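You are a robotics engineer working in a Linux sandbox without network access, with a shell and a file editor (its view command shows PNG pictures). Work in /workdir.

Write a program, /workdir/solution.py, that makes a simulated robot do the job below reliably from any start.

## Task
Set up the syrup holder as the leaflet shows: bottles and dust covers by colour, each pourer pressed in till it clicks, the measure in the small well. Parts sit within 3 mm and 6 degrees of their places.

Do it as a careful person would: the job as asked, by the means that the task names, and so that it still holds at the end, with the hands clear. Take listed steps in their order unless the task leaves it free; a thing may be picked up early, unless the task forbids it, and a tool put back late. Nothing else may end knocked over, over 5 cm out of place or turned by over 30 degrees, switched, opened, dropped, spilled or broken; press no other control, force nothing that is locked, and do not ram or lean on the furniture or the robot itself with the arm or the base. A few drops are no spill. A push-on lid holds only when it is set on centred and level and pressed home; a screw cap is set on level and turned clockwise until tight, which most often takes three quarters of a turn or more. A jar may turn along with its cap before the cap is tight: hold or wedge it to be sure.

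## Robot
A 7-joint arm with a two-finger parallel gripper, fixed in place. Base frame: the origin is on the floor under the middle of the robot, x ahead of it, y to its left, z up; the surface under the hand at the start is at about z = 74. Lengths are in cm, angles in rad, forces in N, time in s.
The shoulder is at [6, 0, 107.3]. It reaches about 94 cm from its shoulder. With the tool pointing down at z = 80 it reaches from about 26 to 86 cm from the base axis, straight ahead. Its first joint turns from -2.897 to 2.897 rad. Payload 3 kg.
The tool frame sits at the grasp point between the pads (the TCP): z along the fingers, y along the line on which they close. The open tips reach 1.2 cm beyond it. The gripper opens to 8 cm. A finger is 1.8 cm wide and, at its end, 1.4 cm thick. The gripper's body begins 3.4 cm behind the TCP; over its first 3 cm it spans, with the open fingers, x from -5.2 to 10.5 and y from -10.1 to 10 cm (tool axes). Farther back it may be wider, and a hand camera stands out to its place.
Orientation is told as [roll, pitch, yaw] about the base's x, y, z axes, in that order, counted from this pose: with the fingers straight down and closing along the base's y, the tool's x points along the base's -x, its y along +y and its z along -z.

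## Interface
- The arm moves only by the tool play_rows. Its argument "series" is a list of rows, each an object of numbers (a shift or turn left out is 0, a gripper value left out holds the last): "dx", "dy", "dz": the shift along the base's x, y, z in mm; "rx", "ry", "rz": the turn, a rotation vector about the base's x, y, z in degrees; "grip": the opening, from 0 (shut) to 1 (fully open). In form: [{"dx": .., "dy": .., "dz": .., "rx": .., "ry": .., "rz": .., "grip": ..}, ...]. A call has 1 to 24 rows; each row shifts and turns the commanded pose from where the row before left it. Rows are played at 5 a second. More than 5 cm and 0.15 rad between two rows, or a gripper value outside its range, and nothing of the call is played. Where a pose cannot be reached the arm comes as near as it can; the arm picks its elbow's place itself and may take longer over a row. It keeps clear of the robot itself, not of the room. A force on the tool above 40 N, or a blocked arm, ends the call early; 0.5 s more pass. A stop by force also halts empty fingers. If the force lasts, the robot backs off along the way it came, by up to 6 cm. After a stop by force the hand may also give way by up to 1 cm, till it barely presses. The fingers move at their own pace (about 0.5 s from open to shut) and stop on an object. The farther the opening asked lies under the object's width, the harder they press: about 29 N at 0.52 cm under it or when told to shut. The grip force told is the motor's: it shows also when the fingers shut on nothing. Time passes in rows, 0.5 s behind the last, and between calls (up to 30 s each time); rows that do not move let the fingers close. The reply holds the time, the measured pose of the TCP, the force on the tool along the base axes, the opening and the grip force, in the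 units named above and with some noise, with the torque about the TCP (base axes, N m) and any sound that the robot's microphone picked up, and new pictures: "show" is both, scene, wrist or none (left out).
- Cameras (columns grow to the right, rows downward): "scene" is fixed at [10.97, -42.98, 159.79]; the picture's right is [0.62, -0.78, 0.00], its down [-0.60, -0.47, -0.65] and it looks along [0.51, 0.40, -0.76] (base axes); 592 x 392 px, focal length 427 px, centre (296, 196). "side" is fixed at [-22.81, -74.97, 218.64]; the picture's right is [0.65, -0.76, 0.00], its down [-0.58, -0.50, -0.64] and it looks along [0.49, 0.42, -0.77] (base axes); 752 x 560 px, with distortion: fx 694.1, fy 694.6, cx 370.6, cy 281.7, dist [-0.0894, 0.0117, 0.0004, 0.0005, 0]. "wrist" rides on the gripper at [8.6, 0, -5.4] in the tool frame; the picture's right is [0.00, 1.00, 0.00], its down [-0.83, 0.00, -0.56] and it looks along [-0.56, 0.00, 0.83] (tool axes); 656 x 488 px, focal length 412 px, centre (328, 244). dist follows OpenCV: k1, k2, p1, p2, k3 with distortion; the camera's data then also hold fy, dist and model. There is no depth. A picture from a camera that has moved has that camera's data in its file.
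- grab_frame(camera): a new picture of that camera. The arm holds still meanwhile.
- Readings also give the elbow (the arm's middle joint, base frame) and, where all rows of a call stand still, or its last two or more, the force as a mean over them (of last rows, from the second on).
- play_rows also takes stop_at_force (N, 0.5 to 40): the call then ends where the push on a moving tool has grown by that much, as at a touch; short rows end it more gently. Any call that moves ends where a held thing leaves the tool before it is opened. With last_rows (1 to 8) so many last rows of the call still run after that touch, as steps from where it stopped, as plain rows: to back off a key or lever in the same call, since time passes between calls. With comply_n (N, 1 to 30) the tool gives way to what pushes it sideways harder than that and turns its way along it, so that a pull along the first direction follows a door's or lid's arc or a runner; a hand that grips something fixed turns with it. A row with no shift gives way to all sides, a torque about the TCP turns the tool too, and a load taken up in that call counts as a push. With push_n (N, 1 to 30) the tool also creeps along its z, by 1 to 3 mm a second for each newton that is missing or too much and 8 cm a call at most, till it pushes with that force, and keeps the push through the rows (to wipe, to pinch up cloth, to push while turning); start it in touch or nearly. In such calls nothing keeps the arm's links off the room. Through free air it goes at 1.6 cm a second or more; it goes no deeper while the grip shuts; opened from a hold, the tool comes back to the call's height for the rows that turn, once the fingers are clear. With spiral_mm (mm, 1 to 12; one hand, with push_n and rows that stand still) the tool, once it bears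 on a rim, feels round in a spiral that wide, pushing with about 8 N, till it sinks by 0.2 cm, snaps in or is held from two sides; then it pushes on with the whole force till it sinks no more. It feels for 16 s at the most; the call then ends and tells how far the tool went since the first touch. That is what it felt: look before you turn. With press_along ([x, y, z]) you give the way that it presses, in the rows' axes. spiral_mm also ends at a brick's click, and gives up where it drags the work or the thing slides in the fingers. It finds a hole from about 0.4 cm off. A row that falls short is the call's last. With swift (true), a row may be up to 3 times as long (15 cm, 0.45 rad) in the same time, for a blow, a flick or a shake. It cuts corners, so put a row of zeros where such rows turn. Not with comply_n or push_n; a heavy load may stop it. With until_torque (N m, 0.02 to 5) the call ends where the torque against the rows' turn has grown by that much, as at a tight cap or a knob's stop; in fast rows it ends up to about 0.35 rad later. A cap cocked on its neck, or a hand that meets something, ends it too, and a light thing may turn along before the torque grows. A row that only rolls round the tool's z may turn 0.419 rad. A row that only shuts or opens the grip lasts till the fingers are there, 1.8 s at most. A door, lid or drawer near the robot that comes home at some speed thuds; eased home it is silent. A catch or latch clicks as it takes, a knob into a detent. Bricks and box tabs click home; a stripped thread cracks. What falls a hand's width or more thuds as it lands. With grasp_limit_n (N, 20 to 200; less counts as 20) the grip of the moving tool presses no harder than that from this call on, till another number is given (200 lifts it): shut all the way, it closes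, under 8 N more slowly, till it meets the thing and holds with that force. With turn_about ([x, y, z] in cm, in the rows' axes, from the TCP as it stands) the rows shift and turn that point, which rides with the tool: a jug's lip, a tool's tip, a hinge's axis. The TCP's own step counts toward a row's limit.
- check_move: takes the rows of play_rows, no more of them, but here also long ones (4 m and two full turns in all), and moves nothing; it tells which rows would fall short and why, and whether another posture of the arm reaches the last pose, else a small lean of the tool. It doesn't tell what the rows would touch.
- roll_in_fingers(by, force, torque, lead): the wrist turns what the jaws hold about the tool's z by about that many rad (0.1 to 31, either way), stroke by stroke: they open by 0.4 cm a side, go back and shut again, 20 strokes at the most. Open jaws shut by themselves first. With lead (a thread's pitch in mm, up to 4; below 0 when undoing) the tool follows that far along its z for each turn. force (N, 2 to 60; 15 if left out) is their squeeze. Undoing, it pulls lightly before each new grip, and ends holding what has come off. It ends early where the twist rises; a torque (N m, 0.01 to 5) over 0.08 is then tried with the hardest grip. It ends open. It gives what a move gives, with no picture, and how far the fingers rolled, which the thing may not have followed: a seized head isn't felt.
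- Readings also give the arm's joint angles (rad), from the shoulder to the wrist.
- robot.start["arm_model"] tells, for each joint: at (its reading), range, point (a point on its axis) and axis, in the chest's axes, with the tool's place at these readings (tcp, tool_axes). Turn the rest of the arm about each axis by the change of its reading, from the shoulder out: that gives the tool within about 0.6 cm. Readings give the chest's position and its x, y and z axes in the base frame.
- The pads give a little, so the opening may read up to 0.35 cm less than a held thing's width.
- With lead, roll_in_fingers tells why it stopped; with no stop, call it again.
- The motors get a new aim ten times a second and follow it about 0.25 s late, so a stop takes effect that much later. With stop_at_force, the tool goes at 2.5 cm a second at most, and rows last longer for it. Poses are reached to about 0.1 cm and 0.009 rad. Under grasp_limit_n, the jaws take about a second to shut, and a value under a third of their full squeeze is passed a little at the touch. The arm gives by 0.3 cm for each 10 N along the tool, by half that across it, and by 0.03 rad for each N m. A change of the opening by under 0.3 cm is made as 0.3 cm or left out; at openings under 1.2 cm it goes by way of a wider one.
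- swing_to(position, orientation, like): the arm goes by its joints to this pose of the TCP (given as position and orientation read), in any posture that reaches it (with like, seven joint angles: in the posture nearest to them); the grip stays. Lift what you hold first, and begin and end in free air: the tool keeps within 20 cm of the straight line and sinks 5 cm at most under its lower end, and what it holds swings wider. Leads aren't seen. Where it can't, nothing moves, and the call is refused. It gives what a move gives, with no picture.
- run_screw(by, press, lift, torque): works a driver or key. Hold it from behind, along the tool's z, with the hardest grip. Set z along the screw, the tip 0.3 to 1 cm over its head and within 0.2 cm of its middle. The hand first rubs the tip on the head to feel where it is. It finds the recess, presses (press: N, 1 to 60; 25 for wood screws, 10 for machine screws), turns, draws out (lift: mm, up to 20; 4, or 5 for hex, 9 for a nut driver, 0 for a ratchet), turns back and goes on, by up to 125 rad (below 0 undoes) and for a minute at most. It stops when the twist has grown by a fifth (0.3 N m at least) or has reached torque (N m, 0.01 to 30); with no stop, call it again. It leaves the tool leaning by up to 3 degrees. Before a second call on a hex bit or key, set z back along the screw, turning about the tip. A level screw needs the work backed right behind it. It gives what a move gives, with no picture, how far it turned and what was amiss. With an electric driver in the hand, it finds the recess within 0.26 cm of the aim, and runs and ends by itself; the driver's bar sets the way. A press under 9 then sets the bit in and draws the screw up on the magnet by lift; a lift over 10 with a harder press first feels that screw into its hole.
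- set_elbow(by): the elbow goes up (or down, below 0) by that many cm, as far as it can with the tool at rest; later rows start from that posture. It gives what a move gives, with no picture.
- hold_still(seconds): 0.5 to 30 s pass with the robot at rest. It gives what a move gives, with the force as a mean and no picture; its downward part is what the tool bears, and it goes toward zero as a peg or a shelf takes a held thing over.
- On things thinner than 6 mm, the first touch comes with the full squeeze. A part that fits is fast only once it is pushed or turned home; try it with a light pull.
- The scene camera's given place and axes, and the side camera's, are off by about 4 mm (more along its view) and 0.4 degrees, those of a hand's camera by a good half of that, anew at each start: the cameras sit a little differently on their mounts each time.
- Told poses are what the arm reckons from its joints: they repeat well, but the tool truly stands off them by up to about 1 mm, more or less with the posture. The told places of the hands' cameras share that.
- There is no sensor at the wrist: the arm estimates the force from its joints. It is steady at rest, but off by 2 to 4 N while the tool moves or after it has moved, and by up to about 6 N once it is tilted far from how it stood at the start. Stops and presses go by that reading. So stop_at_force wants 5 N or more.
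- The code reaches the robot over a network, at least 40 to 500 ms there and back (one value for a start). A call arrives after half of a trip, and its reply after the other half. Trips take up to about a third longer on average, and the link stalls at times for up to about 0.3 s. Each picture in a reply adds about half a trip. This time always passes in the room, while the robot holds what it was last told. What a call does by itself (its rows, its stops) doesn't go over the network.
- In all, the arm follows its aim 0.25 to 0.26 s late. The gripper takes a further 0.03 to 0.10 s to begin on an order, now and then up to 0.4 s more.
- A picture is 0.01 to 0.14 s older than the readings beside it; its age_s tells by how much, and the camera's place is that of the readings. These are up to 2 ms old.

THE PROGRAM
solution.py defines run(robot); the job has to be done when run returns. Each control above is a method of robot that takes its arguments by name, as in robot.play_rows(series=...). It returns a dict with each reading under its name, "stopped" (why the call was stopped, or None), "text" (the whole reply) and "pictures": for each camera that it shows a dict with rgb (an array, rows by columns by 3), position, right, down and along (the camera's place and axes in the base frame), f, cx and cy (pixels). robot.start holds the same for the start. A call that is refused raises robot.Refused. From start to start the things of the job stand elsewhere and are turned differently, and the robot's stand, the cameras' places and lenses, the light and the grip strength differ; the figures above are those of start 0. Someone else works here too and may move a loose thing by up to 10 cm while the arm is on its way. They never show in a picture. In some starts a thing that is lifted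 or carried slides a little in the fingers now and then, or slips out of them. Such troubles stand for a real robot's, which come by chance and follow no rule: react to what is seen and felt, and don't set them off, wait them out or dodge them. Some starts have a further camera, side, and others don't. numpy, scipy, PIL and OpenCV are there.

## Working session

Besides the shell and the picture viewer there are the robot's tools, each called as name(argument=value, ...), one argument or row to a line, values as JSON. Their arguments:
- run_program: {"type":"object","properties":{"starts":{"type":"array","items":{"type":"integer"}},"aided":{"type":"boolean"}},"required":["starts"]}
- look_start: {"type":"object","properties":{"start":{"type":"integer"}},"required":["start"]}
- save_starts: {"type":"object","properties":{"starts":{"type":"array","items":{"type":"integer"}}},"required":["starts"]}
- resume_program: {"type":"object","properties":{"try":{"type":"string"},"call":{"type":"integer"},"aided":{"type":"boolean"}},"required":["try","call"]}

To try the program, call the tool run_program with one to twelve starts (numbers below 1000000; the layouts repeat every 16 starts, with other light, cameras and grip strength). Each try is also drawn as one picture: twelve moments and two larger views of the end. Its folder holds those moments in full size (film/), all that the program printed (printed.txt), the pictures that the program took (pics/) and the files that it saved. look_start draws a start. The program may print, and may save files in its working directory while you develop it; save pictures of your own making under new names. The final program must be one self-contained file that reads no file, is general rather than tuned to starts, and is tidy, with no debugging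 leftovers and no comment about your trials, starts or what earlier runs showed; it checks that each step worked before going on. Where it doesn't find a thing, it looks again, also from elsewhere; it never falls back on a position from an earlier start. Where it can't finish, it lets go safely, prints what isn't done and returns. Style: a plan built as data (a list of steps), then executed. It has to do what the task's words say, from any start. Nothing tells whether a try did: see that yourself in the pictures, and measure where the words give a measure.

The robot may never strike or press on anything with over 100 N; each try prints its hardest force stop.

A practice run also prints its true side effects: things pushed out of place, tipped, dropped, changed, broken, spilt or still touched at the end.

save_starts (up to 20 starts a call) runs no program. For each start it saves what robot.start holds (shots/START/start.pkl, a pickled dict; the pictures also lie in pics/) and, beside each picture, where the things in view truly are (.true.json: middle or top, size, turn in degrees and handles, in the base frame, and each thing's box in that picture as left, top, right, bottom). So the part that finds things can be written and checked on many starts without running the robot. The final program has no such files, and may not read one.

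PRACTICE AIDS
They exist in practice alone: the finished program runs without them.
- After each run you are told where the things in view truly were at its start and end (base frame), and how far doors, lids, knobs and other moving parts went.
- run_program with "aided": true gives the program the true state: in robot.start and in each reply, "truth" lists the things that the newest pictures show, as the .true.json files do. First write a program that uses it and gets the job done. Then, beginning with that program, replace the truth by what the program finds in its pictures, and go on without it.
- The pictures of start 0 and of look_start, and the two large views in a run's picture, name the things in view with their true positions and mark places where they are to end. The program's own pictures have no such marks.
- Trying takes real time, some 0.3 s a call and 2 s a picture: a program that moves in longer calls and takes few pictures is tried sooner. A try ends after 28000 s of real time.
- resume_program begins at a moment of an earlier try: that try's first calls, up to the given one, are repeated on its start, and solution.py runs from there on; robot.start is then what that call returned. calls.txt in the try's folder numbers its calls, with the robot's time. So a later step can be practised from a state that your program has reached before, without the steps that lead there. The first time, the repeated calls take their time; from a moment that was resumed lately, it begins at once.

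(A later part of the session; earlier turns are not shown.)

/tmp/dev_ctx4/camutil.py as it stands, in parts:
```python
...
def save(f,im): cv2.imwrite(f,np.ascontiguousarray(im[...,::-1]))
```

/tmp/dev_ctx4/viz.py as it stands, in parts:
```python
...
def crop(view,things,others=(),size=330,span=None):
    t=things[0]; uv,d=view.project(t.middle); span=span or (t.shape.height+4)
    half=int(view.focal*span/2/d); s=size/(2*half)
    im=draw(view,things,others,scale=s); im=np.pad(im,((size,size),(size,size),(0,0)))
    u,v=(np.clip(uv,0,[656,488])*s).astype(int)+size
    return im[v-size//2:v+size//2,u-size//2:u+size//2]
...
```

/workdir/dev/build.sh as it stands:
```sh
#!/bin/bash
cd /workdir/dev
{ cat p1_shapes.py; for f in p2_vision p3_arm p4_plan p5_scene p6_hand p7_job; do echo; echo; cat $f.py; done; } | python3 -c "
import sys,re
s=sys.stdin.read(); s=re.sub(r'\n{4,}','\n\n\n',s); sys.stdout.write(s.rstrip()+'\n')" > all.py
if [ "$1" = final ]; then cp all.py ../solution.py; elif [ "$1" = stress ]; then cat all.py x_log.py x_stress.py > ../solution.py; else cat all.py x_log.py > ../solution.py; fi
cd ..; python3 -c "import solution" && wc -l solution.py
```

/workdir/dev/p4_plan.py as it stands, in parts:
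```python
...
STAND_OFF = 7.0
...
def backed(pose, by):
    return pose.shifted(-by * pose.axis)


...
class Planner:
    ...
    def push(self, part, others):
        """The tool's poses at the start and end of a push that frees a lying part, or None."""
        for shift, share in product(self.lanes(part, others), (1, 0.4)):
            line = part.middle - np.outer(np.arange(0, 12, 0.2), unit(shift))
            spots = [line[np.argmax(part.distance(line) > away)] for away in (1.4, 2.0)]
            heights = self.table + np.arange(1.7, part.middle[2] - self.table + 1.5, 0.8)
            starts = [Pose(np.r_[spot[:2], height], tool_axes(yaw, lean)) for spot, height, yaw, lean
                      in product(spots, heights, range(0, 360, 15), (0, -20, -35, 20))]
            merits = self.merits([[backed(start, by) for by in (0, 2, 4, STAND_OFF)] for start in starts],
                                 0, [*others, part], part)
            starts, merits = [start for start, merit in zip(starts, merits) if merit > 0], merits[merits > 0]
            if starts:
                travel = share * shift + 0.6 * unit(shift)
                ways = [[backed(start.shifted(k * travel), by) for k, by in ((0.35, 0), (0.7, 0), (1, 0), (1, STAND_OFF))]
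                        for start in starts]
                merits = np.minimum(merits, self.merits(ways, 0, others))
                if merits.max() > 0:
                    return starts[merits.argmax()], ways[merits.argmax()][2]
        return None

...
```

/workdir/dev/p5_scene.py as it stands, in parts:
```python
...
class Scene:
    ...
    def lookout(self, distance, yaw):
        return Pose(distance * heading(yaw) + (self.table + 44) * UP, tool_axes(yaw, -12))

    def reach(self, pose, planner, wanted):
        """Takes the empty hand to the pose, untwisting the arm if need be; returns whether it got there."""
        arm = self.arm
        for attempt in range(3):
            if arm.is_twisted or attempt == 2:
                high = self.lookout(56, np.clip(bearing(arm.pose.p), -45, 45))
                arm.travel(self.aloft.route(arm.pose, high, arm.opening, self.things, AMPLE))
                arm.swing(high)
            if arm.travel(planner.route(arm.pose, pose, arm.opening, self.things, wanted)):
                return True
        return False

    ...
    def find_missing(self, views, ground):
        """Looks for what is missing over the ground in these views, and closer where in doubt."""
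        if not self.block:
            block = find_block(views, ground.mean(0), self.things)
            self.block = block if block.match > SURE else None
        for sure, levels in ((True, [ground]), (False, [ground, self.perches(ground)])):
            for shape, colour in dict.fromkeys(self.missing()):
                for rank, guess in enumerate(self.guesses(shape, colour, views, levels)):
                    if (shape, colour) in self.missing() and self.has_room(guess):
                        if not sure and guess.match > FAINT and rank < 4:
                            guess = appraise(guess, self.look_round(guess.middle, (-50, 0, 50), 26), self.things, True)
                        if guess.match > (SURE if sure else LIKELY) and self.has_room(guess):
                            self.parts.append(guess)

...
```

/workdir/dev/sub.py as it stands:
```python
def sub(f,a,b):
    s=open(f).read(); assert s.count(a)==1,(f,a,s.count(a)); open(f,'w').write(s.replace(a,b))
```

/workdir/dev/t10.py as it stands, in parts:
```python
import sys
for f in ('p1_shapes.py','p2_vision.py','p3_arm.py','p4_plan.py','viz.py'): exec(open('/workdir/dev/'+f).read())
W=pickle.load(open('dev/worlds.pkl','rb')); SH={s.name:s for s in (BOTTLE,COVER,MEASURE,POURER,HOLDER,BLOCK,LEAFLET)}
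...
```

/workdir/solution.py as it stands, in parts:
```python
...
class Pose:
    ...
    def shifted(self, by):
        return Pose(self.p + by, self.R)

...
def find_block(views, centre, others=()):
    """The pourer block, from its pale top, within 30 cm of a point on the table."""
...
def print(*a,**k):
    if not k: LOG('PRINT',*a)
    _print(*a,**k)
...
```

```bash
cd /workdir/dev; cat p6_hand.py p7_job.py
```

```text
# ---------------------------------------------------------------- handling

class Hand:
    """Carries out one transfer, checking each stage by sight and touch."""

    def __init__(self, scene, transfer):
        self.scene, self.arm, self.planner = scene, scene.arm, scene.planner
        self.part, self.grasp, self.seat = transfer.part, transfer.grasp, transfer.seat
        self.others = scene.others(self.part)
        self.hold = self.width = None

    def carry_out(self):
        """Returns whether the part is home; whatever happens, the hand ends empty."""
        scene, part = self.scene, self.part
        origin = next((niche for niche in scene.niches(part.shape) if niche.takes(part, 1)), scene.rest(part.pose))
        try:
            self.pick()
            return self.put(self.seat, origin.depth + 1.5)
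        except Setback:
            scene.failed_grips.append(self.grasp.grip)
            if self.hold and self.arm.opening > 0.3:
                self.put_back(origin)
            raise

    def pick(self):
        scene, arm, part, grasp = self.scene, self.arm, self.part, self.grasp
        scene.approach(grasp.tool, grasp.opening)
        seen = refine(part, [scene.view()], self.others, 0.5)
        if seen.match < SURE or gap(seen.middle, part.middle) > 0.6:
            seen = scene.recheck(part)
            if not seen or gap(seen.middle, part.middle) > 0.6:
                raise Setback(f"the {part.name} is not where it was")
            scene.approach(grasp.tool, grasp.opening)
        tool = grasp.tool.turned(align(part.pose.axis, seen.pose.axis), part.middle).shifted(seen.middle - part.middle)
        part.pose = seen.pose
        arm.follow([backed(tool, STAND_OFF - 2), backed(tool, 1)], 0.5, stop_at_force=9) or arm.follow(
            [tool], 0.25, stop_at_force=9)
        if np.linalg.norm(arm.pose.p - tool.p) < 0.35:
            arm.open_to(0)
            if abs(arm.opening + 0.08 - grasp.grip.width) < 0.3:
                self.hold, self.width = part.pose.inverse() @ tool, arm.opening
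                return
        arm.open_to(grasp.opening)
        arm.follow([backed(arm.pose, STAND_OFF)], 1.0)
        raise Setback(f"the fingers did not close on the {part.name}")

    def move(self, corners, stride, **options):
        """Moves with the part; returns whether a touch ended the move."""
        stopped = self.arm.follow(corners, stride, **options)
        self.keep_track()
        if stopped and not options:
            raise Setback(stopped)
        return bool(stopped)

    def keep_track(self):
        self.part.pose = self.arm.pose @ self.hold.inverse()
        if self.arm.opening < 0.3 or "left the tool" in (self.arm.reading["stopped"] or ""):
            self.hold = None
            raise Setback(f"the {self.part.name} slipped out")
        if self.arm.opening < self.width - 0.6:
            self.width = self.arm.opening
            raise Setback(f"the {self.part.name} has slid too far in the fingers")

    def inspect(self):
        """Sees how the part sits in the fingers, which hide a pourer held crosswise; returns the view."""
        view = self.scene.view()
        seen = fit_held(self.part, view, self.others)
        if seen.match > FAINT and (self.grasp.grip.inserts or self.part.shape is not POURER):
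            self.part.pose = seen.pose
            self.hold = seen.pose.inverse() @ view.tool
        return view

    def put(self, seat, rise):
        """Lifts the part by that much, takes it to the seat and lets go; returns whether it is home."""
        self.arm.sounds = ""
        for attempt in range(4):
            if attempt or not seat.takes(self.part, 1):
                self.move([self.arm.pose.shifted(rise * UP)], 0.75)
                self.inspect()
                seat, goal = self.line_up(seat)
                self.lower(seat, goal)
            if seat.takes(self.part, seat.entered) and self.press(seat):
                return self.release(seat)
            rise = max(seat.pose.p[2] + seat.depth + HOVER - self.part.pose.p[2], 1)
        raise Setback(f"the {self.part.name} would not go in")

    def line_up(self, seat):
        """Brings the part just over the seat; returns the seat as seen from there and the part's goal."""
        arm, part, degrees = self.arm, self.part, None
        for looks in range(5):
            if degrees is None or angle(part.pose.axis, seat.pose.axis) > 8:
                lenient = Planner(arm.chain, self.scene.table - 0.4)
                degrees, merit = lenient.placing(self.hold, arm.opening, seat, self.others, arm.pose)
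                if merit <= 0:
                    raise Setback(f"the {part.name} can't be set in as it is held")
            goal = rolled(seat.pose, degrees)
            over = goal.shifted((seat.depth + HOVER) * UP)
            off = max(np.linalg.norm(over.at(point) - part.pose.at(point)) for point in (0 * UP, self.hold.p, 5 * X))
            if off > 3:
                load = part.placed(self.hold.inverse())
                self.move(self.planner.route(arm.pose, over @ self.hold, arm.opening, self.others, 2.5, load), 2.5)
            else:
                self.move([over @ self.hold], 0.7)
            if looks and off < 0.5:
                break
            view = self.inspect()
            if seat.depth:
                host = fit(seat.host, [view], (0.05, 0.05, 0.02, 0, 0, 0.1), [*self.others, part], 0.25)
                if host.match > LIKELY and gap(host.middle, seat.host.middle) < 0.4:
                    seat = replace(seat, host=host)
        return seat, goal

    def lower(self, seat, goal):
        """Lowers the part almost home, feeling round on a rim that it meets."""
        tool = goal @ self.hold
        way = [tool.shifted(0.7 * UP)]
        if seat.sway.any():
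            way[:0] = [tool.shifted(seat.sway + (seat.depth + 1) * UP), tool.shifted(seat.sway + 3.4 * UP),
                       tool.shifted(2.6 * UP)]
        if self.move(way, 0.3, stop_at_force=6) and seat.depth and not seat.takes(self.part, seat.entered):
            self.arm.play([{}] * 4, push_n=8, spiral_mm=4, press_along=[0, 0, -1])
            self.keep_track()

    def press(self, seat):
        """Pushes the part down until it bears, and on until it clicks if it should; returns whether it bears."""
        touched = True
        for force in (15, 20, 26, 32) if seat.clicks else (7,):
            if touched and "snap" not in self.arm.sounds:
                way_down = max(self.part.pose.p[2] - seat.pose.p[2], -0.5) + 1.2 + 0.03 * force
                touched = self.move([self.arm.pose.shifted(-way_down * UP)], 0.12, stop_at_force=force)
        return touched

    def let_go(self):
        self.arm.open_to(letting_go(self.arm.opening))
        self.hold = None
        self.arm.follow([backed(self.arm.pose, STAND_OFF)], 1.0)

    def release(self, seat):
        """Lets go and looks whether the part stays; returns whether it is home."""
        scene, part = self.scene, self.part
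        home = not seat.clicks or "snap" in self.arm.sounds
        self.let_go()
        part.pose = Pose(seat.pose.p, align(part.pose.axis, seat.pose.axis) @ part.pose.R)
        views = [scene.view()] + (scene.look_round(part.middle, (-45, 45), 28) if part.shape is POURER else [])
        if not home:
            seen = fit(replace(part, shape=STRAIGHT_PART, pose=part.pose.shifted(0.3 * UP)), views,
                       (0.1, 0.1, 1, 0, 0, 0), self.others)
            part.pose, home = seen.pose, seen.match > CLEAR and seat.takes(seen, 0.15)
        seen = scene.recheck(part, views)
        if not seen:
            raise Setback(f"the {part.name} did not stay as it was put")
        play = 0.1 if seat.depth else np.inf
        part.pose = Pose(part.pose.p + np.clip(seen.pose.p - part.pose.p, -play, play), seen.pose.R)
        return home

    def put_back(self, origin):
        """Sets the part down where it came from or, failing that, on what is under it."""
        try:
            self.put(origin, 1)
        except Setback:
            if self.hold:
                self.arm.follow([self.arm.pose.shifted(-30 * UP)], 0.4, stop_at_force=7)
                self.let_go()


def push_free(scene, part):
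    """Pushes a lying part that no grasp reaches out into the open, with the shut fingertips."""
    arm, planner = scene.arm, scene.planner
    push = planner.push(part, scene.others(part)) if part.tilt > 25 else None
    if not push:
        raise Setback(f"the {part.name} can't be reached")
    start, end = push
    scene.approach(start, 0)
    if not arm.follow([start], 0.5, stop_at_force=8):
        arm.follow([end], 0.4, stop_at_force=9)
    arm.follow([backed(arm.pose, STAND_OFF)], 1.0)
    raise Setback(f"the {part.name} had to be pushed free")
# --------------------------------------------------------------------- job

@dataclass(frozen=True)
class Step:
    """One part to be seated; the colour is that of the well, or the measure's own."""
    shape: Round
    colour: str

    def __str__(self):
        return f"pourer in the {self.colour} bottle" if self.shape is POURER else f"{self.colour} {self.shape.name}"


# The leaflet's order; steps of one kind may come in any order among themselves.
PLAN = [*(Step(BOTTLE, colour) for colour in COLOURS),
        *(Step(POURER, colour) for colour in COLOURS),
        *(Step(COVER, colour) for colour in COLOURS),
        Step(MEASURE, "copper")]
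MOST_MOVES, MOST_SETBACKS = 70, 8


class Job:
    """Works through the plan, choosing each move from what the scene holds."""

    def __init__(self, robot):
        self.scene = Scene(Arm(robot))
        self.clicked = set()
        self.setbacks = Counter()
        self.early_moves = 7

    def seat(self, step):
        """Where the step's part goes, supposing that all under it is in place."""
        scene = self.scene
        if step.shape is MEASURE:
            return scene.well(HOLDER.holes[-1][0])
        well = scene.well(scene.wells[step.colour])
        if step.shape is BOTTLE:
            return well
        bottle = self.occupant(Step(BOTTLE, step.colour)) or Thing(BOTTLE, well.pose, step.colour)
        if step.shape is POURER:
            return Seat(bottle, Pose(POURER_SEAT * UP), 2.1, clicks=True)
        pourer = self.occupant(Step(POURER, step.colour))
        return Seat(bottle, Pose(COVER_SEAT * UP), 6.5, sway=0.35 * (pourer.pose.R[:, 0] if pourer else X))

    def candidates(self, step):
        return [part for part in self.scene.parts if part.shape is step.shape and part.colour in (step.colour, "")]

    def occupant(self, step):
        return next((part for part in self.candidates(step) if self.seat(step).takes(part, 1)), None)

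    def is_done(self, step):
        return bool(self.occupant(step)) and (step.shape is not POURER or step in self.clicked)

    def free_parts(self, step):
        """The parts that could serve for the step."""
        if self.occupant(step):
            return [self.occupant(step)]
        taken = [self.occupant(other) for other in PLAN if other.shape is step.shape]
        return [part for part in self.candidates(step) if part not in taken]

    def next_steps(self):
        """The open steps of the earliest kind that can be tried."""
        steps = [step for step in PLAN if not self.is_done(step) and self.setbacks[step] < MOST_SETBACKS
                 and self.free_parts(step)
                 and all(self.is_done(under) for under in PLAN[:PLAN.index(step)] if under.colour == step.colour)]
        return [step for step in steps if step.shape is steps[0].shape]

    def once_bottles_are_in(self):
        """The things as they will stand when the pourers' turn comes."""
        return [thing.placed(self.seat(Step(BOTTLE, thing.colour)).pose) if thing.shape is BOTTLE else thing
                for thing in self.scene.things]

    def rests(self, part):
        """Free places to set the part down, the roomy and near ones first."""
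        scene, others = self.scene, self.scene.others(part)
        if part.shape is POURER and part.tilt < 10:
            holes = [hole for hole in scene.block_holes() if not any(hole.takes(p, 1) for p in scene.parts)]
            yield from ([hole] for hole in sorted(holes, key=lambda hole: -gap(hole.pose.p, part.middle)))
            return
        spots, front = scene.bare, scene.holder.pose.at((0, -18, 0))
        score = np.min([np.minimum(other.distance(spots + UP), 12) for other in others], 0)
        score -= 0.1 * np.linalg.norm(spots - part.middle, axis=1) + 0.1 * np.linalg.norm(spots - front, axis=1)
        score -= 0.5 * np.maximum(42 - np.linalg.norm(spots[:, :2], axis=1), 0)
        for _ in range(8):
            spot = spots[score.argmax()]
            score[np.linalg.norm(spots - spot, axis=1) < 8] = -np.inf
            if part.shape is not POURER:
                yield [scene.rest(Pose(spot))]
            if part.tilt > 25:
                lying = part.shape.lying(part.pose, spot)
                yield [scene.rest(lying.turned(turn(UP, degrees), spot)) for degrees in range(0, 360, 45)]

    def set_aside(self, part, seat=None, later=()):
        """A transfer to a free place; with a seat, its merit covers going on to that among the later things."""
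        planner, others = self.scene.planner, self.scene.others(part)
        later = [thing for thing in later if thing is not part]
        best = Transfer(part, None, None, -AMPLE)
        for rests in self.rests(part):
            onward = AMPLE
            if seat:
                merits = [planner.transfer(part.placed(rest.pose), [seat], later).merit - 0.25 for rest in rests]
                onward = max(merits)
                rests = [rests[i] for i in np.argsort(merits)[::-1] if merits[i] > max(onward - 0.2, best.merit, 0)]
            option = planner.transfer(part, rests, others)
            best = max(best, replace(option, merit=min(option.merit, onward)), key=lambda transfer: transfer.merit)
            if best.merit > 0.9:
                break
        return best

    def unblock(self, part):
        """A transfer that takes away a part which keeps the fingers from this one."""
        scene, planner = self.scene, self.scene.planner
        near = sorted((other for other in scene.parts if other is not part and not scene.is_seated(other)),
                      key=lambda other: gap(other.middle, part.middle))
        wanted = max(planner.ease(part, scene.things), 0) + 0.2
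        for count in range(1, min(len(near), 6) + 1):
            if planner.ease(part, scene.others(*near[:count])) > wanted:
                return self.set_aside(near[count - 1])
        return Transfer(part, None, None, -AMPLE)

    def make_ready(self, part, seat, later):
        """A transfer that makes the part easier to take to the seat: of itself, or of what is in its way."""
        ease = self.scene.planner.ease(part, self.scene.things)
        option = self.set_aside(part, seat, later) if ease > 0 else Transfer(part, None, None, -AMPLE)
        return option if option.merit > 0.8 else max(option, self.unblock(part), key=lambda t: t.merit)

    def early_move(self):
        """A transfer that frees a pourer which the seated bottles would wall in, if there is one."""
        scene, later = self.scene, self.once_bottles_are_in()
        fixed = [thing for thing in later if thing not in scene.parts]
        for part in scene.parts:
            if part.shape is POURER and part.tilt > 25 and gap(part.middle, scene.holder.middle) < 30:
                ease = scene.planner.ease(part, [*fixed, part])
                if ease < GOOD and ease < scene.planner.ease(part, [*scene.others(*scene.parts), part]) - 0.1:
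                    option = self.make_ready(part, self.seat(Step(POURER, COLOURS[1])), later)
                    if option.merit > 0:
                        return option
        return None

    def choose(self, steps):
        """The next transfer, and the step that it serves."""
        scene, options = self.scene, []
        if steps[0].shape is BOTTLE and self.early_moves:
            option = self.early_move()
            self.early_moves = self.early_moves - 1 if option else 0
            if option:
                return option, "freeing a pourer"
        steps = sorted(steps, key=lambda step: self.setbacks[step] // 3)
        for step in steps[:1] if steps[0].shape is POURER else steps:
            for part in self.free_parts(step):
                options.append((scene.planner.transfer(part, [self.seat(step)], scene.others(part)), step))
                if options[-1][0].merit > GOOD:
                    return options[-1]
        for option, step in sorted(options, key=lambda pair: -scene.planner.ease(pair[0].part, scene.things)):
            if not self.occupant(step):
                options.append((self.make_ready(option.part, self.seat(step), scene.things), step))
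                if options[-1][0].merit > max(option.merit, 0.8):
                    return options[-1]
        return max(options, key=lambda pair: pair[0].merit)

    def advance(self, steps):
        """Makes one move, unless a look beforehand shows that something has been moved."""
        scene = self.scene
        transfer, step = self.choose(steps)
        part, planned, seat = transfer.part, transfer.part.pose, transfer.seat
        try:
            views = scene.look_round(part.middle)
            if gone := scene.confirm(dict.fromkeys([part, *scene.loose()]), views):
                return scene.search([thing.middle for thing in gone])
            seen = scene.verdict(part, views)
            if seen and seen.match > SURE:
                part.pose = seen.pose
            if transfer.merit <= 0:
                push_free(scene, part)
            if seat.pose.axis[2] < 0.9:
                seat = scene.rest(seat.pose @ planned.inverse() @ part.pose)
            fresh = scene.planner.transfer(part, [seat], scene.others(part))
            if fresh.merit < 0.7 * transfer.merit:
                fresh, step = self.choose(steps)
            if fresh.part is not part or fresh.merit <= 0:
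                return
            if not Hand(scene, fresh).carry_out():
                self.setbacks[step] += 1
            elif fresh.seat.clicks:
                self.clicked.add(step)
        except Setback as setback:
            print(f"{step}: {setback}; looking again")
            self.setbacks[step] += 1
            scene.forget(part)
            scene.search([part.middle])

    def holds_good(self):
        """Looks at the holder once more; returns whether all is as thought."""
        scene = self.scene
        views = scene.look_round(scene.holder.pose.at(12 * UP), (-40, 0, 40), 45)
        missing = len(scene.missing())
        gone = scene.confirm([part for part in scene.parts if part.shape is not POURER], views)
        scene.given_up = 0
        scene.search([part.middle for part in gone])
        return not gone and len(scene.missing()) == missing

    def work(self):
        self.scene.explore()
        for _ in range(MOST_MOVES):
            if steps := self.next_steps():
                self.advance(steps)
            elif self.holds_good():
                return


def run(robot):
    job = Job(robot)
    try:
        job.work()
    except Setback as setback:
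        print(f"Stopped: {setback}")
    undone = [str(step) for step in PLAN if not job.scene.wells or not job.is_done(step)]
    print("Not done: " + ", ".join(undone) if undone else "The syrup holder is set up.")
```

```bash
cd /workdir/dev; cp -r /workdir/dev /tmp/dev_ctx7a 2>/dev/null; cat sub.py; python3 - <<'E'
from sub import sub
sub('p5_scene.py','high = self.lookout(56, np.clip','high = self.lookout(66, np.clip')
sub('p4_plan.py','''                ways = [[backed(start.shifted(k * travel), by) for k, by in ((0.35, 0), (0.7, 0), (1, 0), (1, STAND_OFF))]
                        for start in starts]
''','''                stages = (0.35, 0), (0.7, 0), (1, 0), (1, STAND_OFF)
                ways = [[backed(start.shifted(k * travel), by) for k, by in stages] for start in starts]
''')
E
./build.sh final; awk 'length>120{print FILENAME": "FNR": "length}' ../solution.py; python3 -m pyflakes ../solution.py 2>&1 | head; python3 -m pycodestyle --max-line-length=120 ../solution.py 2>&1 | head
```

```text
def sub(f,a,b):
    s=open(f).read(); assert s.count(a)==1,(f,a,s.count(a)); open(f,'w').write(s.replace(a,b))
1887 solution.py
python3.13: No module named pyflakes
python3.13: No module named pycodestyle
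```

```bash
cd /workdir/dev; cat x_log.py; cat l.sh; ls /workdir; ls /workdir/tries 2>/dev/null | tail -8
```

```text
# ======== development logging
import pickle, time, traceback
np.set_printoptions(precision=2,suppress=True,linewidth=200)
_S={'n':0,'truth':[],'robot':None,'t0':time.time(),'views':[]}
def LOG(*a):
    with open('log.txt','a') as f: print(f"[{_S['n']}]",*a,file=f)
class _Spy:
    def __init__(s,r): s._r=r; s.start=r.start; s.Refused=r.Refused
    def __getattr__(s,k):
        f=getattr(s._r,k)
        def g(**kw):
            r=f(**kw); _S['n']+=1
            if 'truth' in r and k=='grab_frame': _S['truth']=r['truth']
            if k=='set_elbow': LOG('elbow',kw,np.array(r['joint angles']))
            if r.get('stopped') or r.get('heard'): LOG('   ~',k,{a:b for a,b in kw.items() if a!='series'},r.get('position'),r.get('wrist_force'),'w',r.get('gripper_width'),'heard',r.get('heard'),str(r.get('stopped'))[:48])
            return r
        return g
def _tr(t):
    key={'bottle':t.colour+' syrup','dust cover':t.colour+' dust','measure':'thimble','pourer':'steel pourer'}.get(t.shape.name,'?')
    c=t.pose.at(3.8*UP) if t.shape.name=='pourer' else t.middle
    L=[x for x in _S['truth'] if key in x['name']]
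    if not L: return ''
    x=min(L,key=lambda x:np.linalg.norm(np.array(x['centre'])-c))
    return f"err {c-x['centre']} tilt {x['tilt']}"+(f" yaw {x.get('yaw',x.get('turn'))}" if t.shape.name=='pourer' else '')
def _d(t): return f"{t.name} {t.pose.p} tilt {t.tilt:.1f} m {t.match:.2f} {_tr(t)}"
def _wrap(owner,name,after=None,before=None):
    f=getattr(owner,name) if not isinstance(owner,dict) else owner[name]
    def g(*a,**k):
        if before: before(*a,**k)
        r=f(*a,**k)
        if after: after(r,*a,**k)
        return r
    if isinstance(owner,dict): owner[name]=g
    else: setattr(owner,name,g)
def _pack(t): return (t.shape.name,t.colour,t.pose.p,t.pose.R)
def _view(v,sc):
    _S['views'].append(dict(n=_S['n'],tool=(v.tool.p,v.tool.R),opening=sc.arm.opening,mount=(sc.mount.p,sc.mount.R),wood=sc.wood,things=[_pack(t) for t in sc.things],truth=_S['truth'],joints=sc.arm.reading['joint angles']))
_wrap(Scene,'view',_view)
_wrap(Scene,'explore',lambda r,s:[LOG('holder',s.holder.pose.p,round(s.holder.match,2),s.mount.p,np.degrees(rotvec(s.mount.R)),'missing',s.missing() and [(a.name,b) for a,b in s.missing()],'t',round(time.time()-_S['t0'])),LOG(' '.join(f'{t.name}:{t.match:.2f}' for t in s.things))])
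_wrap(Scene,'search',lambda r,s,*a,**k:LOG('searched; missing',[(a.name,b) for a,b in s.missing()],bool(s.block),[ _d(t) for t in s.parts[-1:]]))
_wrap(Scene,'confirm',lambda r,s,*a:r and LOG('GONE',[_d(t) for t in r]))
_wrap(Scene,'look_round',None,lambda s,p,sides=None,*a:sides and LOG('look_round',p,sides))
_wrap(Job,'choose',lambda r,j,st:LOG('== choose',r[1],'|',_d(r[0].part),'merit',round(r[0].merit,2),'seat',r[0].seat and (r[0].seat.pose.p,r[0].seat.depth),'t',round(time.time()-_S['t0']),'clock',j.scene.arm.reading['clock']))
_wrap(Hand,'pick',lambda r,h:LOG('picked',_d(h.part),'w',h.arm.opening,'q',np.array(h.arm.reading['joint angles'])),lambda h:LOG('grip',GRIPS[h.part.shape].index(h.grasp.grip),'merit',round(h.grasp.merit,2),'open',h.grasp.opening))
_wrap(globals(),'fit_held',lambda r,p,v,o:LOG('  held',_d(r),'shift',v.tool.R.T@(r.pose.p-p.pose.p),'turn',round(angle(r.pose.axis,p.pose.axis),1)))
_wrap(Hand,'line_up',lambda r,h,s:LOG('  lined up; host shift',r[0].pose.p-s.pose.p,round(r[0].host.match,2)))
_wrap(Hand,'press',lambda r,h,s:LOG('  pressed',r,'off',h.part.pose.p-s.pose.p))
_wrap(Scene,'recheck',lambda r,s,t,*a:LOG('  recheck',_d(r) if r else ('NONE',t.name)))
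_wrap(Arm,'follow',lambda r,a,c,*x,**k:r==FELL_SHORT and LOG('SHORT',a.pose.p,c[-1].p,np.array(a.reading['joint angles']),a.reading['text'][:200].replace('\n',' ')))
_wrap(Arm,'swing',lambda r,a,p:_S['n']>12 and LOG('swing',r,np.array(a.reading['joint angles'])))
_wrap(Hand,'release',lambda r,h,s,*a:h.part.shape is POURER and LOG('released',r,_d(h.part),'bend',round(bearing(h.part.pose.R[:,0]))),lambda h,s,*a:LOG('  seated off',h.part.pose.p-s.pose.p,round(h.part.tilt,1)))
_print=print
def print(*a,**k):
    if not k: LOG('PRINT',*a)
    _print(*a,**k)
_run=run
def run(robot):
    try: _run(_Spy(robot))
    except Exception: LOG(traceback.format_exc()); _print(traceback.format_exc()[-600:])
    LOG('end t',round(time.time()-_S['t0']))
    pickle.dump(_S['views'],open('views.pkl','wb'))
#!/bin/bash
# l.sh run-prefix from to : compact log
d=$(ls -d /workdir/runs/*$1*/ | tail -1)
awk -F'[][]' -v a=${2:-0} -v b=${3:-9999} '$2+0>=a && $2+0<=b' $d/log.txt | sed 's/stopped in row//; s/: the force on the tool changed.*//; s/play_rows //; s/stop_at_force/F/; s/heard None//; s/array//; s/  */ /g' | cut -c1-${4:-170}
dev
mont.py
pics
runs
shots
solution.py
start0
tr.py
v
```

```bash
cd /workdir; cat > dev/lint.py <<'E'
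import ast,re,sys,collections
src=open('/workdir/solution.py').read(); t=ast.parse(src)
used=collections.Counter()
for n in ast.walk(t):
    if isinstance(n,ast.Name) and isinstance(n.ctx,ast.Load): used[n.id]+=1
    if isinstance(n,ast.Attribute) and isinstance(n.ctx,ast.Load): used[n.attr]+=1
for n in ast.walk(t):
    if isinstance(n,(ast.FunctionDef,ast.ClassDef)) and not used[n.name] and not n.name.startswith('__'): print('unused def',n.name,n.lineno)
    if isinstance(n,(ast.Import,ast.ImportFrom)):
        for a in n.names:
            if not used[a.asname or a.name]: print('unused import',a.name)
    if isinstance(n,ast.Attribute) and isinstance(n.ctx,ast.Store) and not used[n.attr]: print('unused attr',n.attr,n.lineno)
for n in t.body:
    if isinstance(n,ast.Assign):
        for x in ast.walk(n.targets[0]):
            if isinstance(x,ast.Name) and not used[x.id]: print('unused const',x.id)
for f in ast.walk(t):
    if isinstance(f,ast.FunctionDef):
        loads={x.id for x in ast.walk(f) if isinstance(x,ast.Name) and isinstance(x.ctx,ast.Load)}
        stores={x.id for x in ast.walk(f) if isinstance(x,ast.Name) and isinstance(x.ctx,ast.Store)}|{a.arg for a in f.args.args}
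        for s in stores-loads-{'_','self'}: print('unused local',f.name,s)
for name in re.findall(r'^\s+"(\w+)": lambda',src,re.M):
    if src.count('"%s"'%name)<2: print('unused tint',name)
print([i+1 for i,l in enumerate(src.split('\n')) if l!=l.rstrip()])
E
python3 dev/lint.py; grep -n -i -E "start [0-9]|trial|debug|truth|open\(|pickle" solution.py; grep -n -B3 -A1 "^# ---" solution.py | head -60
```

```text
unused local outline eye
unused local hides eye
unused local outline eye
[]
18-FINGERS_DOWN = np.diag([-1.0, 1.0, -1.0])
19-
20-
21:# ---------------------------------------------------------------- geometry
22-
--
101-    return turn(UP, yaw) @ turn(Y, -lean) @ FINGERS_DOWN
102-
103-
104:# ------------------------------------------------------------------ shapes
105-
--
341-        return self.shape.distance(self.pose.local(points))
342-
343-
344:# ---------------------------------------------------------------- pictures
345-
--
549-    return mount, replace(holder, match=match(holder, views))
550-
551-
552:# ----------------------------------------------------------------- finding
553-
--
801-    return seen.mean() > 0.55 and np.linalg.norm(thing.middle - eye) < 62
802-
803-
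804:# --------------------------------------------------------------------- arm
805-
--
954-        return self.robot.grab_frame(camera="wrist")["pictures"]["wrist"]
955-
956-
957:# ---------------------------------------------------------------- planning
958-
--
1233-        return [b for a, b in zip(best[1], best[1][1:]) if not np.allclose(a.at(np.eye(3)), b.at(np.eye(3)))]
1234-
1235-
1236:# ------------------------------------------------------------------- scene
1237-
--
1489-        self.given_up = self.lack()
1490-
1491-
1492:# ---------------------------------------------------------------- handling
1493-
--
1668-    raise Setback(f"the {part.name} had to be pushed free")
1669-
1670-
1671:# --------------------------------------------------------------------- job
1672-
```

```bash
cd /workdir/dev; python3 - <<'E'
from sub import sub
sub('p7_job.py','''    except Setback as setback:
        print(f"Stopped: {setback}")''','''    except (Setback, robot.Refused) as setback:
        print(f"Stopped: {setback}")''')
sub('p5_scene.py','''        if not self.block:
            block = find_block(''','''        if views and not self.block:
            block = find_block(''')
E
./build.sh final; python3 lint.py; md5sum ../solution.py; cp ../solution.py /tmp/final_v1.py
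```

```text
1887 solution.py
unused local outline eye
unused local hides eye
unused local outline eye
[]
b815462690aa5a259555785a53a27f7b  ../solution.py
```

run_program(
  starts=[312,313,314,315,317,319],
  aided=false,
)

```text
start 312: the program ran to its end; ended at 896 s after 395 calls; force stops 0; side effects: none; picture: runs/022_start312/film.png
truly, at the start (base frame, cm): red syrup bottle middle [72.4, -26.2, 82.0], turned 155.0 degrees; red dust cover middle [45.0, -8.1, 77.9], turned -171.0 degrees; yellow syrup bottle middle [64.6, 32.6, 82.0], turned -73.0 degrees; yellow dust cover middle [57.6, -2.2, 77.9], turned -37.0 degrees; green syrup bottle middle [56.2, -19.2, 82.0], turned 126.0 degrees; green dust cover middle [38.7, -8.9, 77.9], turned 33.0 degrees; purple syrup bottle middle [74.7, 27.5, 82.0], turned 163.0 degrees; purple dust cover middle [51.6, -6.4, 77.9], turned -89.0 degrees; copper thimble measure middle [52.6, 32.2, 77.1], turned -111.0 degrees; steel pourer middle [46.1, 19.5, 75.3], turned -120.0 degrees; steel pourer middle [57.6, 16.2, 78.3], turned -90.0 degrees; steel pourer middle [53.5, 10.6, 75.3], turned -177.0 degrees; steel pourer middle [45.7, 5.0, 75.3], turned -123.0 degrees; pourer block middle [57.6, 13.7, 75.3], turned -90.0 degrees
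truly, at the end (base frame, cm): red syrup bottle middle [66.3, 17.5, 82.8], turned 155.0 degrees; red dust cover middle [66.3, 17.5, 93.8], turned -170.0 degrees; yellow syrup bottle middle [66.4, 10.5, 82.8], turned -73.0 degrees; yellow dust cover middle [66.4, 10.4, 93.8], turned -37.0 degrees; green syrup bottle middle [66.4, 3.5, 82.8], turned 126.0 degrees; green dust cover middle [66.3, 3.5, 93.8], turned 23.0 degrees; purple syrup bottle middle [66.4, -3.5, 82.8], turned 163.0 degrees; purple dust cover middle [66.3, -3.5, 93.8], turned -60.0 degrees; copper thimble measure middle [66.5, -8.7, 77.9], turned 158.0 degrees; steel pourer middle [66.4, 3.5, 92.5], turned -46.0 degrees; steel pourer middle [66.3, 17.5, 92.5], turned -91.0 degrees; steel pourer middle [66.4, -3.5, 92.5], turned -48.0 degrees; steel pourer middle [66.4, 10.5, 92.5], turned -40.0 degrees; pourer block middle [57.6, 13.7, 75.3], turned -90.0 degrees
The syrup holder is set up.

start 313: the program ran to its end; ended at 857 s after 368 calls; force stops 0; side effects: none; picture: runs/022_start313/film.png
truly, at the start (base frame, cm): red syrup bottle middle [80.7, -36.2, 82.0], turned -63.0 degrees; red dust cover middle [50.3, -31.8, 77.9], turned -41.0 degrees; yellow syrup bottle middle [68.1, 13.5, 82.0], turned -43.0 degrees; yellow dust cover middle [47.9, -20.0, 77.9], turned 37.0 degrees; green syrup bottle middle [58.8, -35.8, 82.0], turned 93.0 degrees; green dust cover middle [43.3, -38.5, 77.9], turned -156.0 degrees; purple syrup bottle middle [79.0, 16.8, 82.0], turned 146.0 degrees; purple dust cover middle [57.5, -21.8, 77.9], turned -85.0 degrees; copper thimble measure middle [41.8, 11.9, 77.1], turned -149.0 degrees; steel pourer middle [50.5, 13.1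, 75.3], turned 15.0 degrees; steel pourer middle [58.9, 6.3, 78.3], turned -90.0 degrees; steel pourer middle [51.9, -0.5, 75.3], turned -115.0 degrees; steel pourer middle [51.1, -19.4, 75.8], turned -5.0 degrees; pourer block middle [58.9, 3.8, 75.3], turned -90.0 degrees; brass spacer middle [47.7, 46.0, 78.6], turned -90.0 degrees; black drip valve middle [55.4, 49.3, 77.0], turned -90.0 degrees
truly, at the end (base frame, cm): red syrup bottle middle [66.4, 2.4, 82.8], turned -43.0 degrees; red dust cover middle [66.4, 2.4, 93.8], turned -41.0 degrees; yellow syrup bottle middle [66.4, -4.5, 82.8], turned -43.0 degrees; yellow dust cover middle [66.5, -4.5, 93.8], turned 67.0 degrees; green syrup bottle middle [66.4, -11.4, 82.8], turned 94.0 degrees; green dust cover middle [66.3, -11.3, 93.8], turned -176.0 degrees; purple syrup bottle middle [66.3, -18.7, 82.8], turned 146.0 degrees; purple dust cover middle [66.3, -18.7, 93.8], turned -54.0 degrees; copper thimble measure middle [66.4, -23.8, 77.9], turned 120.0 degrees; steel pourer middle [66.4, -4.5, 92.5], turned -125.0 degrees; steel pourer middle [66.4, 2.4, 92.5], turned -83.0 degrees; steel pourer middle [66.4, -11.4, 92.5], turned -67.0 degrees; steel pourer middle [66.3, -18.7, 92.5], turned 104.0 degrees
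The syrup holder is set up.

start 314: the program ran to its end; ended at 1222 s after 426 calls; force stops 0; side effects: none; picture: runs/022_start314/film.png
truly, at the start (base frame, cm): red syrup bottle middle [29.1, -75.2, 82.0], turned -119.0 degrees; red dust cover middle [17.9, -61.1, 77.9], turned -32.0 degrees; yellow syrup bottle middle [64.1, -42.8, 82.0], turned -144.0 degrees; yellow dust cover middle [26.5, -34.1, 77.9], turned 115.0 degrees; green syrup bottle middle [20.6, -69.1, 82.0], turned -150.0 degrees; green dust cover middle [24.4, -57.5, 77.9], turned -32.0 degrees; purple syrup bottle middle [69.9, -23.5, 82.0], turned -171.0 degrees; purple dust cover middle [17.0, -42.1, 77.9], turned -49.0 degrees; copper thimble measure middle [56.7, -18.1, 77.1], turned 125.0 degrees; steel pourer middle [50.4, -33.6, 75.3], turned -168.0 degrees; steel pourer middle [36.1, -24.9, 75.3], turned 54.0 degrees; steel pourer middle [41.7, -44.2, 75.9], turned 8.0 degrees; steel pourer middle [36.7, -40.2, 78.3], turned -135.0 degrees; pourer block middle [42.0, -34.9, 75.3], turned -135.0 degrees; brass spacer middle [69.8, 2.3, 78.6], turned -135.0 degrees; blue reservoir middle [66.4, 10.0, 78.2], turned -135.0 degrees
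truly, at the end (base frame, cm): red syrup bottle middle [52.2, -41.6, 82.8], turned -114.0 degrees; red dust cover middle [52.2, -41.6, 93.8], turned -26.0 degrees; yellow syrup bottle middle [47.2, -46.6, 82.8], turned -149.0 degrees; yellow dust cover middle [47.2, -46.7, 93.8], turned 141.0 degrees; green syrup bottle middle [42.3, -51.6, 82.8], turned -145.0 degrees; green dust cover middle [42.2, -51.6, 93.8], turned 13.0 degrees; purple syrup bottle middle [37.4, -56.6, 82.8], turned -176.0 degrees; purple dust cover middle [37.5, -56.6, 93.8], turned -74.0 degrees; copper thimble measure middle [33.7, -60.3, 77.9], turned 30.0 degrees; steel pourer middle [42.3, -51.6, 92.5], turned -108.0 degrees; steel pourer middle [37.4, -56.6, 92.5], turned -131.0 degrees; steel pourer middle [47.2, -46.6, 92.5], turned -110.0 degrees; steel pourer middle [52.2, -41.6, 92.5], turned -144.0 degrees
The syrup holder is set up.

start 315: the program ran to its end; ended at 1066 s after 424 calls; force stops 0; side effects: none; picture: runs/022_start315/film.png
truly, at the start (base frame, cm): red syrup bottle middle [80.3, 41.0, 82.0], turned -28.0 degrees; red dust cover middle [44.8, 24.5, 77.9], turned 114.0 degrees; yellow syrup bottle middle [54.8, 64.4, 82.0], turned -44.0 degrees; yellow dust cover middle [53.7, 32.5, 77.9], turned -121.0 degrees; green syrup bottle middle [75.7, 25.8, 82.0], turned -157.0 degrees; green dust cover middle [66.6, 10.7, 77.9], turned -178.0 degrees; purple syrup bottle middle [49.8, 76.7, 82.0], turned -41.0 degrees; purple dust cover middle [62.4, 30.7, 77.9], turned 8.0 degrees; copper thimble measure middle [38.4, 70.0, 77.1], turned 138.0 degrees; steel pourer middle [36.7, 61.2, 75.3], turned 86.0 degrees; steel pourer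 middle [41.4, 38.4, 75.3], turned 52.0 degrees; steel pourer middle [49.0, 47.9, 75.3], turned 32.0 degrees; steel pourer middle [54.8, 45.3, 75.9], turned 102.0 degrees
truly, at the end (base frame, cm): red syrup bottle middle [52.3, 55.7, 82.8], turned -12.0 degrees; red dust cover middle [52.2, 55.7, 93.8], turned 119.0 degrees; yellow syrup bottle middle [57.2, 50.8, 82.8], turned -39.0 degrees; yellow dust cover middle [57.2, 50.7, 93.8], turned -96.0 degrees; green syrup bottle middle [62.2, 45.9, 82.8], turned -152.0 degrees; green dust cover middle [62.2, 46.0, 93.8], turned 157.0 degrees; purple syrup bottle middle [67.1, 41.0, 82.8], turned -37.0 degrees; purple dust cover middle [67.1, 40.9, 93.8], turned 33.0 degrees; copper thimble measure middle [70.8, 37.2, 77.9], turned 172.0 degrees; steel pourer middle [57.2, 50.8, 92.5], turned -82.0 degrees; steel pourer middle [52.3, 55.7, 92.5], turned -83.0 degrees; steel pourer middle [62.2, 45.9, 92.5], turned -52.0 degrees; steel pourer middle [67.1, 41.0, 92.5], turned -67.0 degrees
The syrup holder is set up.

start 317: the program ran to its end; ended at 1000 s after 444 calls; force stops 0; side effects: none; picture: runs/022_start317/film.png
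truly, at the start (base frame, cm): red syrup bottle middle [75.1, -26.3, 82.0], turned 75.0 degrees; red dust cover middle [55.3, -20.5, 77.9], turned -89.0 degrees; yellow syrup bottle middle [69.8, 28.6, 82.0], turned -4.0 degrees; yellow dust cover middle [52.2, -12.1, 77.9], turned -93.0 degrees; green syrup bottle middle [66.9, -30.8, 82.0], turned 21.0 degrees; green dust cover middle [33.5, -22.7, 77.9], turned -170.0 degrees; purple syrup bottle middle [75.2, 17.0, 82.0], turned 88.0 degrees; purple dust cover middle [42.6, -15.8, 77.9], turned -115.0 degrees; copper thimble measure middle [61.2, 25.2, 77.1], turned -16.0 degrees; steel pourer middle [45.3, 11.2, 75.3], turned 116.0 degrees; steel pourer middle [60.5, 8.3, 75.3], turned -93.0 degrees; steel pourer middle [47.3, -5.0, 75.3], turned -4.0 degrees; steel pourer middle [51.0, -6.3, 75.3], turned -142.0 degrees; pourer block middle [54.4, 5.0, 75.3], turned -90.0 degrees; leaflet middle [90.6, -5.5, 87.3], turned -91.0 degrees
truly, at the end (base frame, cm): red syrup bottle middle [66.4, 7.5, 82.8], turned 75.0 degrees; red dust cover middle [66.3, 7.4, 93.8], turned -83.0 degrees; yellow syrup bottle middle [66.3, 0.5, 82.8], turned -4.0 degrees; yellow dust cover middle [66.4, 0.5, 93.8], turned -116.0 degrees; green syrup bottle middle [66.4, -6.6, 82.8], turned 21.0 degrees; green dust cover middle [66.5, -6.6, 93.8], turned 170.0 degrees; purple syrup bottle middle [66.4, -13.6, 82.8], turned 88.0 degrees; purple dust cover middle [66.4, -13.7, 93.8], turned -75.0 degrees; copper thimble measure middle [66.5, -18.7, 77.9], turned -96.0 degrees; steel pourer middle [66.3, 0.5, 92.5], turned -52.0 degrees; steel pourer middle [66.4, 7.5, 92.5], turned -25.0 degrees; steel pourer middle [66.4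, -6.6, 92.5], turned -67.0 degrees; steel pourer middle [66.4, -13.6, 92.5], turned -59.0 degrees
The syrup holder is set up.

start 319: the program ran to its end; ended at 982 s after 439 calls; force stops 0; side effects: none; picture: runs/022_start319/film.png
truly, at the start (base frame, cm): red syrup bottle middle [39.7, -77.7, 82.0], turned -46.0 degrees; red dust cover middle [30.3, -51.3, 77.9], turned -37.0 degrees; yellow syrup bottle middle [67.9, -26.7, 82.0], turned 140.0 degrees; yellow dust cover middle [34.0, -31.9, 77.9], turned -143.0 degrees; green syrup bottle middle [31.7, -61.2, 82.0], turned -27.0 degrees; green dust cover middle [18.9, -47.8, 77.9], turned 142.0 degrees; purple syrup bottle middle [81.7, -34.6, 82.0], turned -84.0 degrees; purple dust cover middle [30.4, -38.4, 77.9], turned -61.0 degrees; copper thimble measure middle [67.7, -15.6, 77.1], turned 72.0 degrees; steel pourer middle [44.5, -15.8, 75.3], turned -3.0 degrees; steel pourer middle [56.4, -28.3, 75.3], turned 24.0 degrees; steel pourer middle [47.3, -29.6, 78.3], turned -135.0 degrees; steel pourer middle [38.9, -23.0, 75.3], turned -117.0 degrees; pourer block middle [49.1, -27.9, 75.3], turned -135.0 degrees; leaflet middle [64.5, -55.2, 87.3], turned -135.0 degrees
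truly, at the end (base frame, cm): red syrup bottle middle [59.3, -34.6, 82.8], turned -20.0 degrees; red dust cover middle [59.2, -34.6, 93.8], turned -32.0 degrees; yellow syrup bottle middle [54.3, -39.5, 82.8], turned 134.0 degrees; yellow dust cover middle [54.3, -39.4, 93.8], turned -148.0 degrees; green syrup bottle middle [49.5, -44.5, 82.8], turned -22.0 degrees; green dust cover middle [49.4, -44.5, 93.8], turned -173.0 degrees; purple syrup bottle middle [44.5, -49.5, 82.8], turned -89.0 degrees; purple dust cover middle [44.4, -49.4, 93.8], turned -46.0 degrees; copper thimble measure middle [40.8, -53.2, 77.9], turned -23.0 degrees; steel pourer middle [54.3, -39.5, 92.5], turned -94.0 degrees; steel pourer middle [49.5, -44.5, 92.5], turned 86.0 degrees; steel pourer middle [59.3, -34.6, 92.5], turned -139.0 degrees; steel pourer middle [44.5, -49.5, 92.5], turned -100.0 degrees
freeing a pourer: the pourer did not stay as it was put; looking again
The syrup holder is set up.
```

View /workdir/runs/022_start319/film.png

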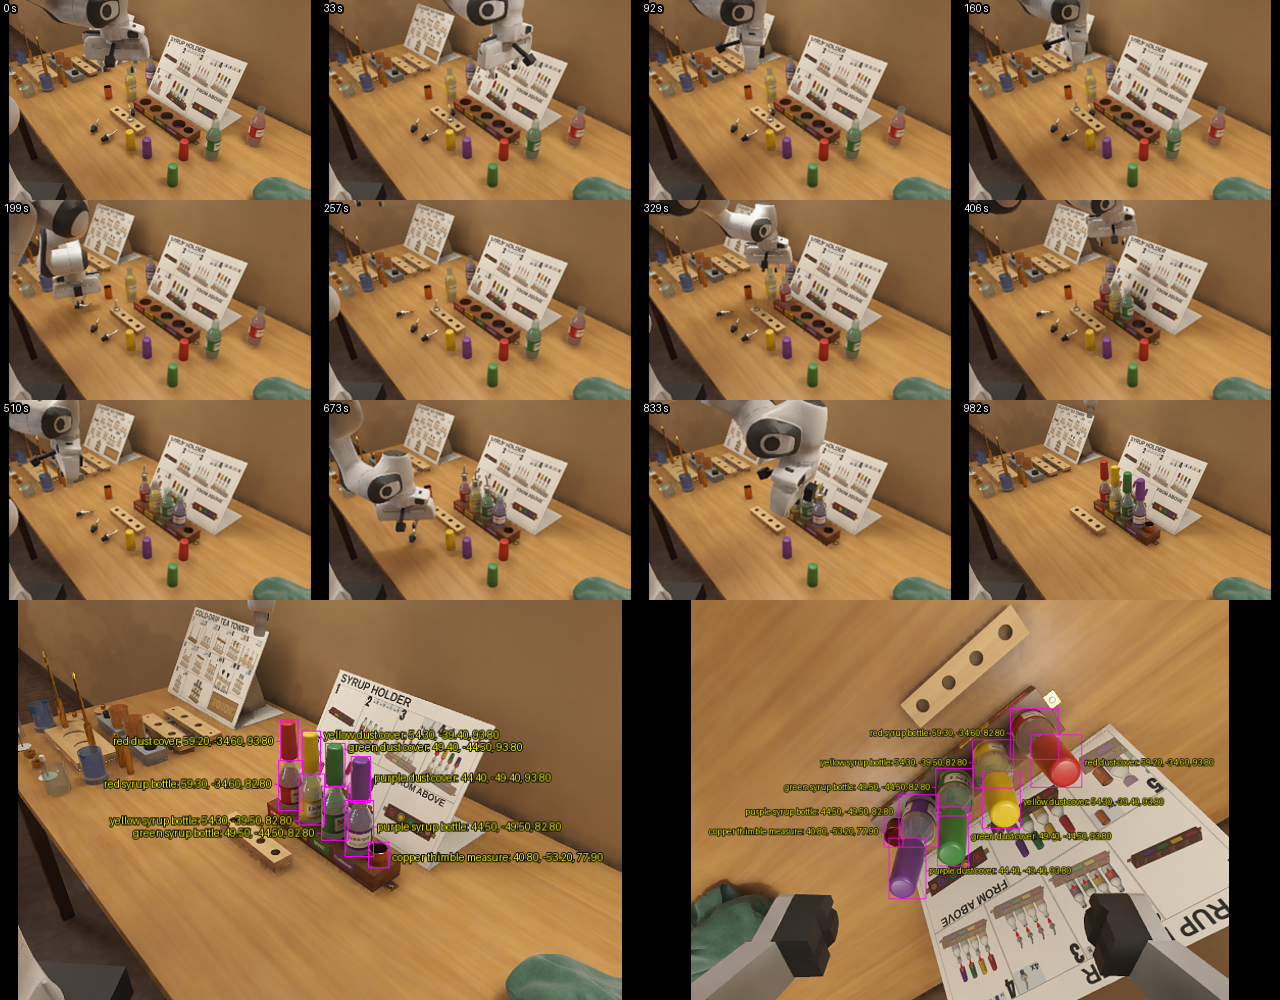

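```bash
cd /workdir; ls runs/022_start319 runs/022_start319/film | head -40; for s in 312 313 314 315 317 319; do echo $s; grep -c -i "snap" runs/022_start$s/calls.txt; done; head -c 1200 runs/022_start319/calls.txt
```

```text
runs/022_start319:
calls.txt
film
film.png
pics
printed.txt
solution.py

runs/022_start319/film:
00_0s.png
01_33s.png
02_92s.png
03_160s.png
04_199s.png
05_257s.png
06_329s.png
07_406s.png
08_510s.png
09_673s.png
10_833s.png
11_982s.png
312
0
313
0
314
0
315
0
317
0
319
0
1 1.6 s play_rows
2 4.0 s swing_to
3 4.1 s grab_frame
4 5.8 s swing_to
5 5.9 s grab_frame
6 7.9 s swing_to
7 8.0 s grab_frame
8 10.4 s swing_to
9 10.5 s grab_frame
10 18.4 s play_rows
11 20.0 s play_rows
12 20.0 s grab_frame
13 23.3 s play_rows
14 23.4 s grab_frame
15 25.9 s play_rows
16 25.9 s grab_frame
17 29.3 s play_rows
18 29.4 s grab_frame
19 33.1 s play_rows
20 33.2 s grab_frame
21 36.4 s play_rows
22 36.4 s grab_frame
23 39.0 s play_rows
24 39.0 s grab_frame
25 43.0 s play_rows
26 43.0 s grab_frame
27 46.1 s play_rows
28 46.1 s grab_frame
29 48.6 s play_rows
30 48.7 s grab_frame
31 82.8 s play_rows
32 82.9 s grab_frame
33 86.0 s play_rows
34 86.0 s grab_frame
35 92.0 s play_rows
36 95.5 s play_rows
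37 95.5 s grab_frame
38 99.5 s play_rows
39 101.2 s play_rows
40 102.2 s play_rows
41 104.1 s play_rows
42 104.1 s grab_frame
43 108.7 s play_rows
44 108.8 s grab_frame
45 110.9 s play_rows
46 114.2 s play_rows
47 117.0 s play_rows
48 117.8 s play_rows
49 120.3 s play_rows
50 120.4 s grab_frame
51 123.3 s play_rows
52 124.5 s play_rows
53 124.5 s grab_frame
54 128.2 s play_rows
55 128.3 s grab_frame
56 159.7 s play_rows
57 159.7 s grab_frame
58 162.9 s play_rows
59 162.9 s grab_f
```

```bash
cd /workdir; python3 - <<'E'
from PIL import Image
ims=[Image.open(f'runs/022_start{s}/film.png').convert('RGB').crop((0,600,1280,1000)) for s in (312,313,314,315,317)]
W=Image.new('RGB',(1280,400*5))
for i,im in enumerate(ims): W.paste(im,(0,400*i))
W.save('v/ends.png')
E
ls runs/022_start312/pics | head -20; ls v | head -40
```

```text
000_scene.json
000_scene.png
000_side.json
000_side.png
000_wrist.json
000_wrist.png
003_wrist.json
003_wrist.png
006_wrist.json
006_wrist.png
008_wrist.json
008_wrist.png
010_wrist.json
010_wrist.png
014_wrist.json
014_wrist.png
016_wrist.json
016_wrist.png
019_wrist.json
019_wrist.png
B.png
D.png
M.png
P.png
a.png
b.png
ends.png
o0.txt
o1.txt
sc0.png
sc1.png
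sc2.png
sc3.png
top.txt
```

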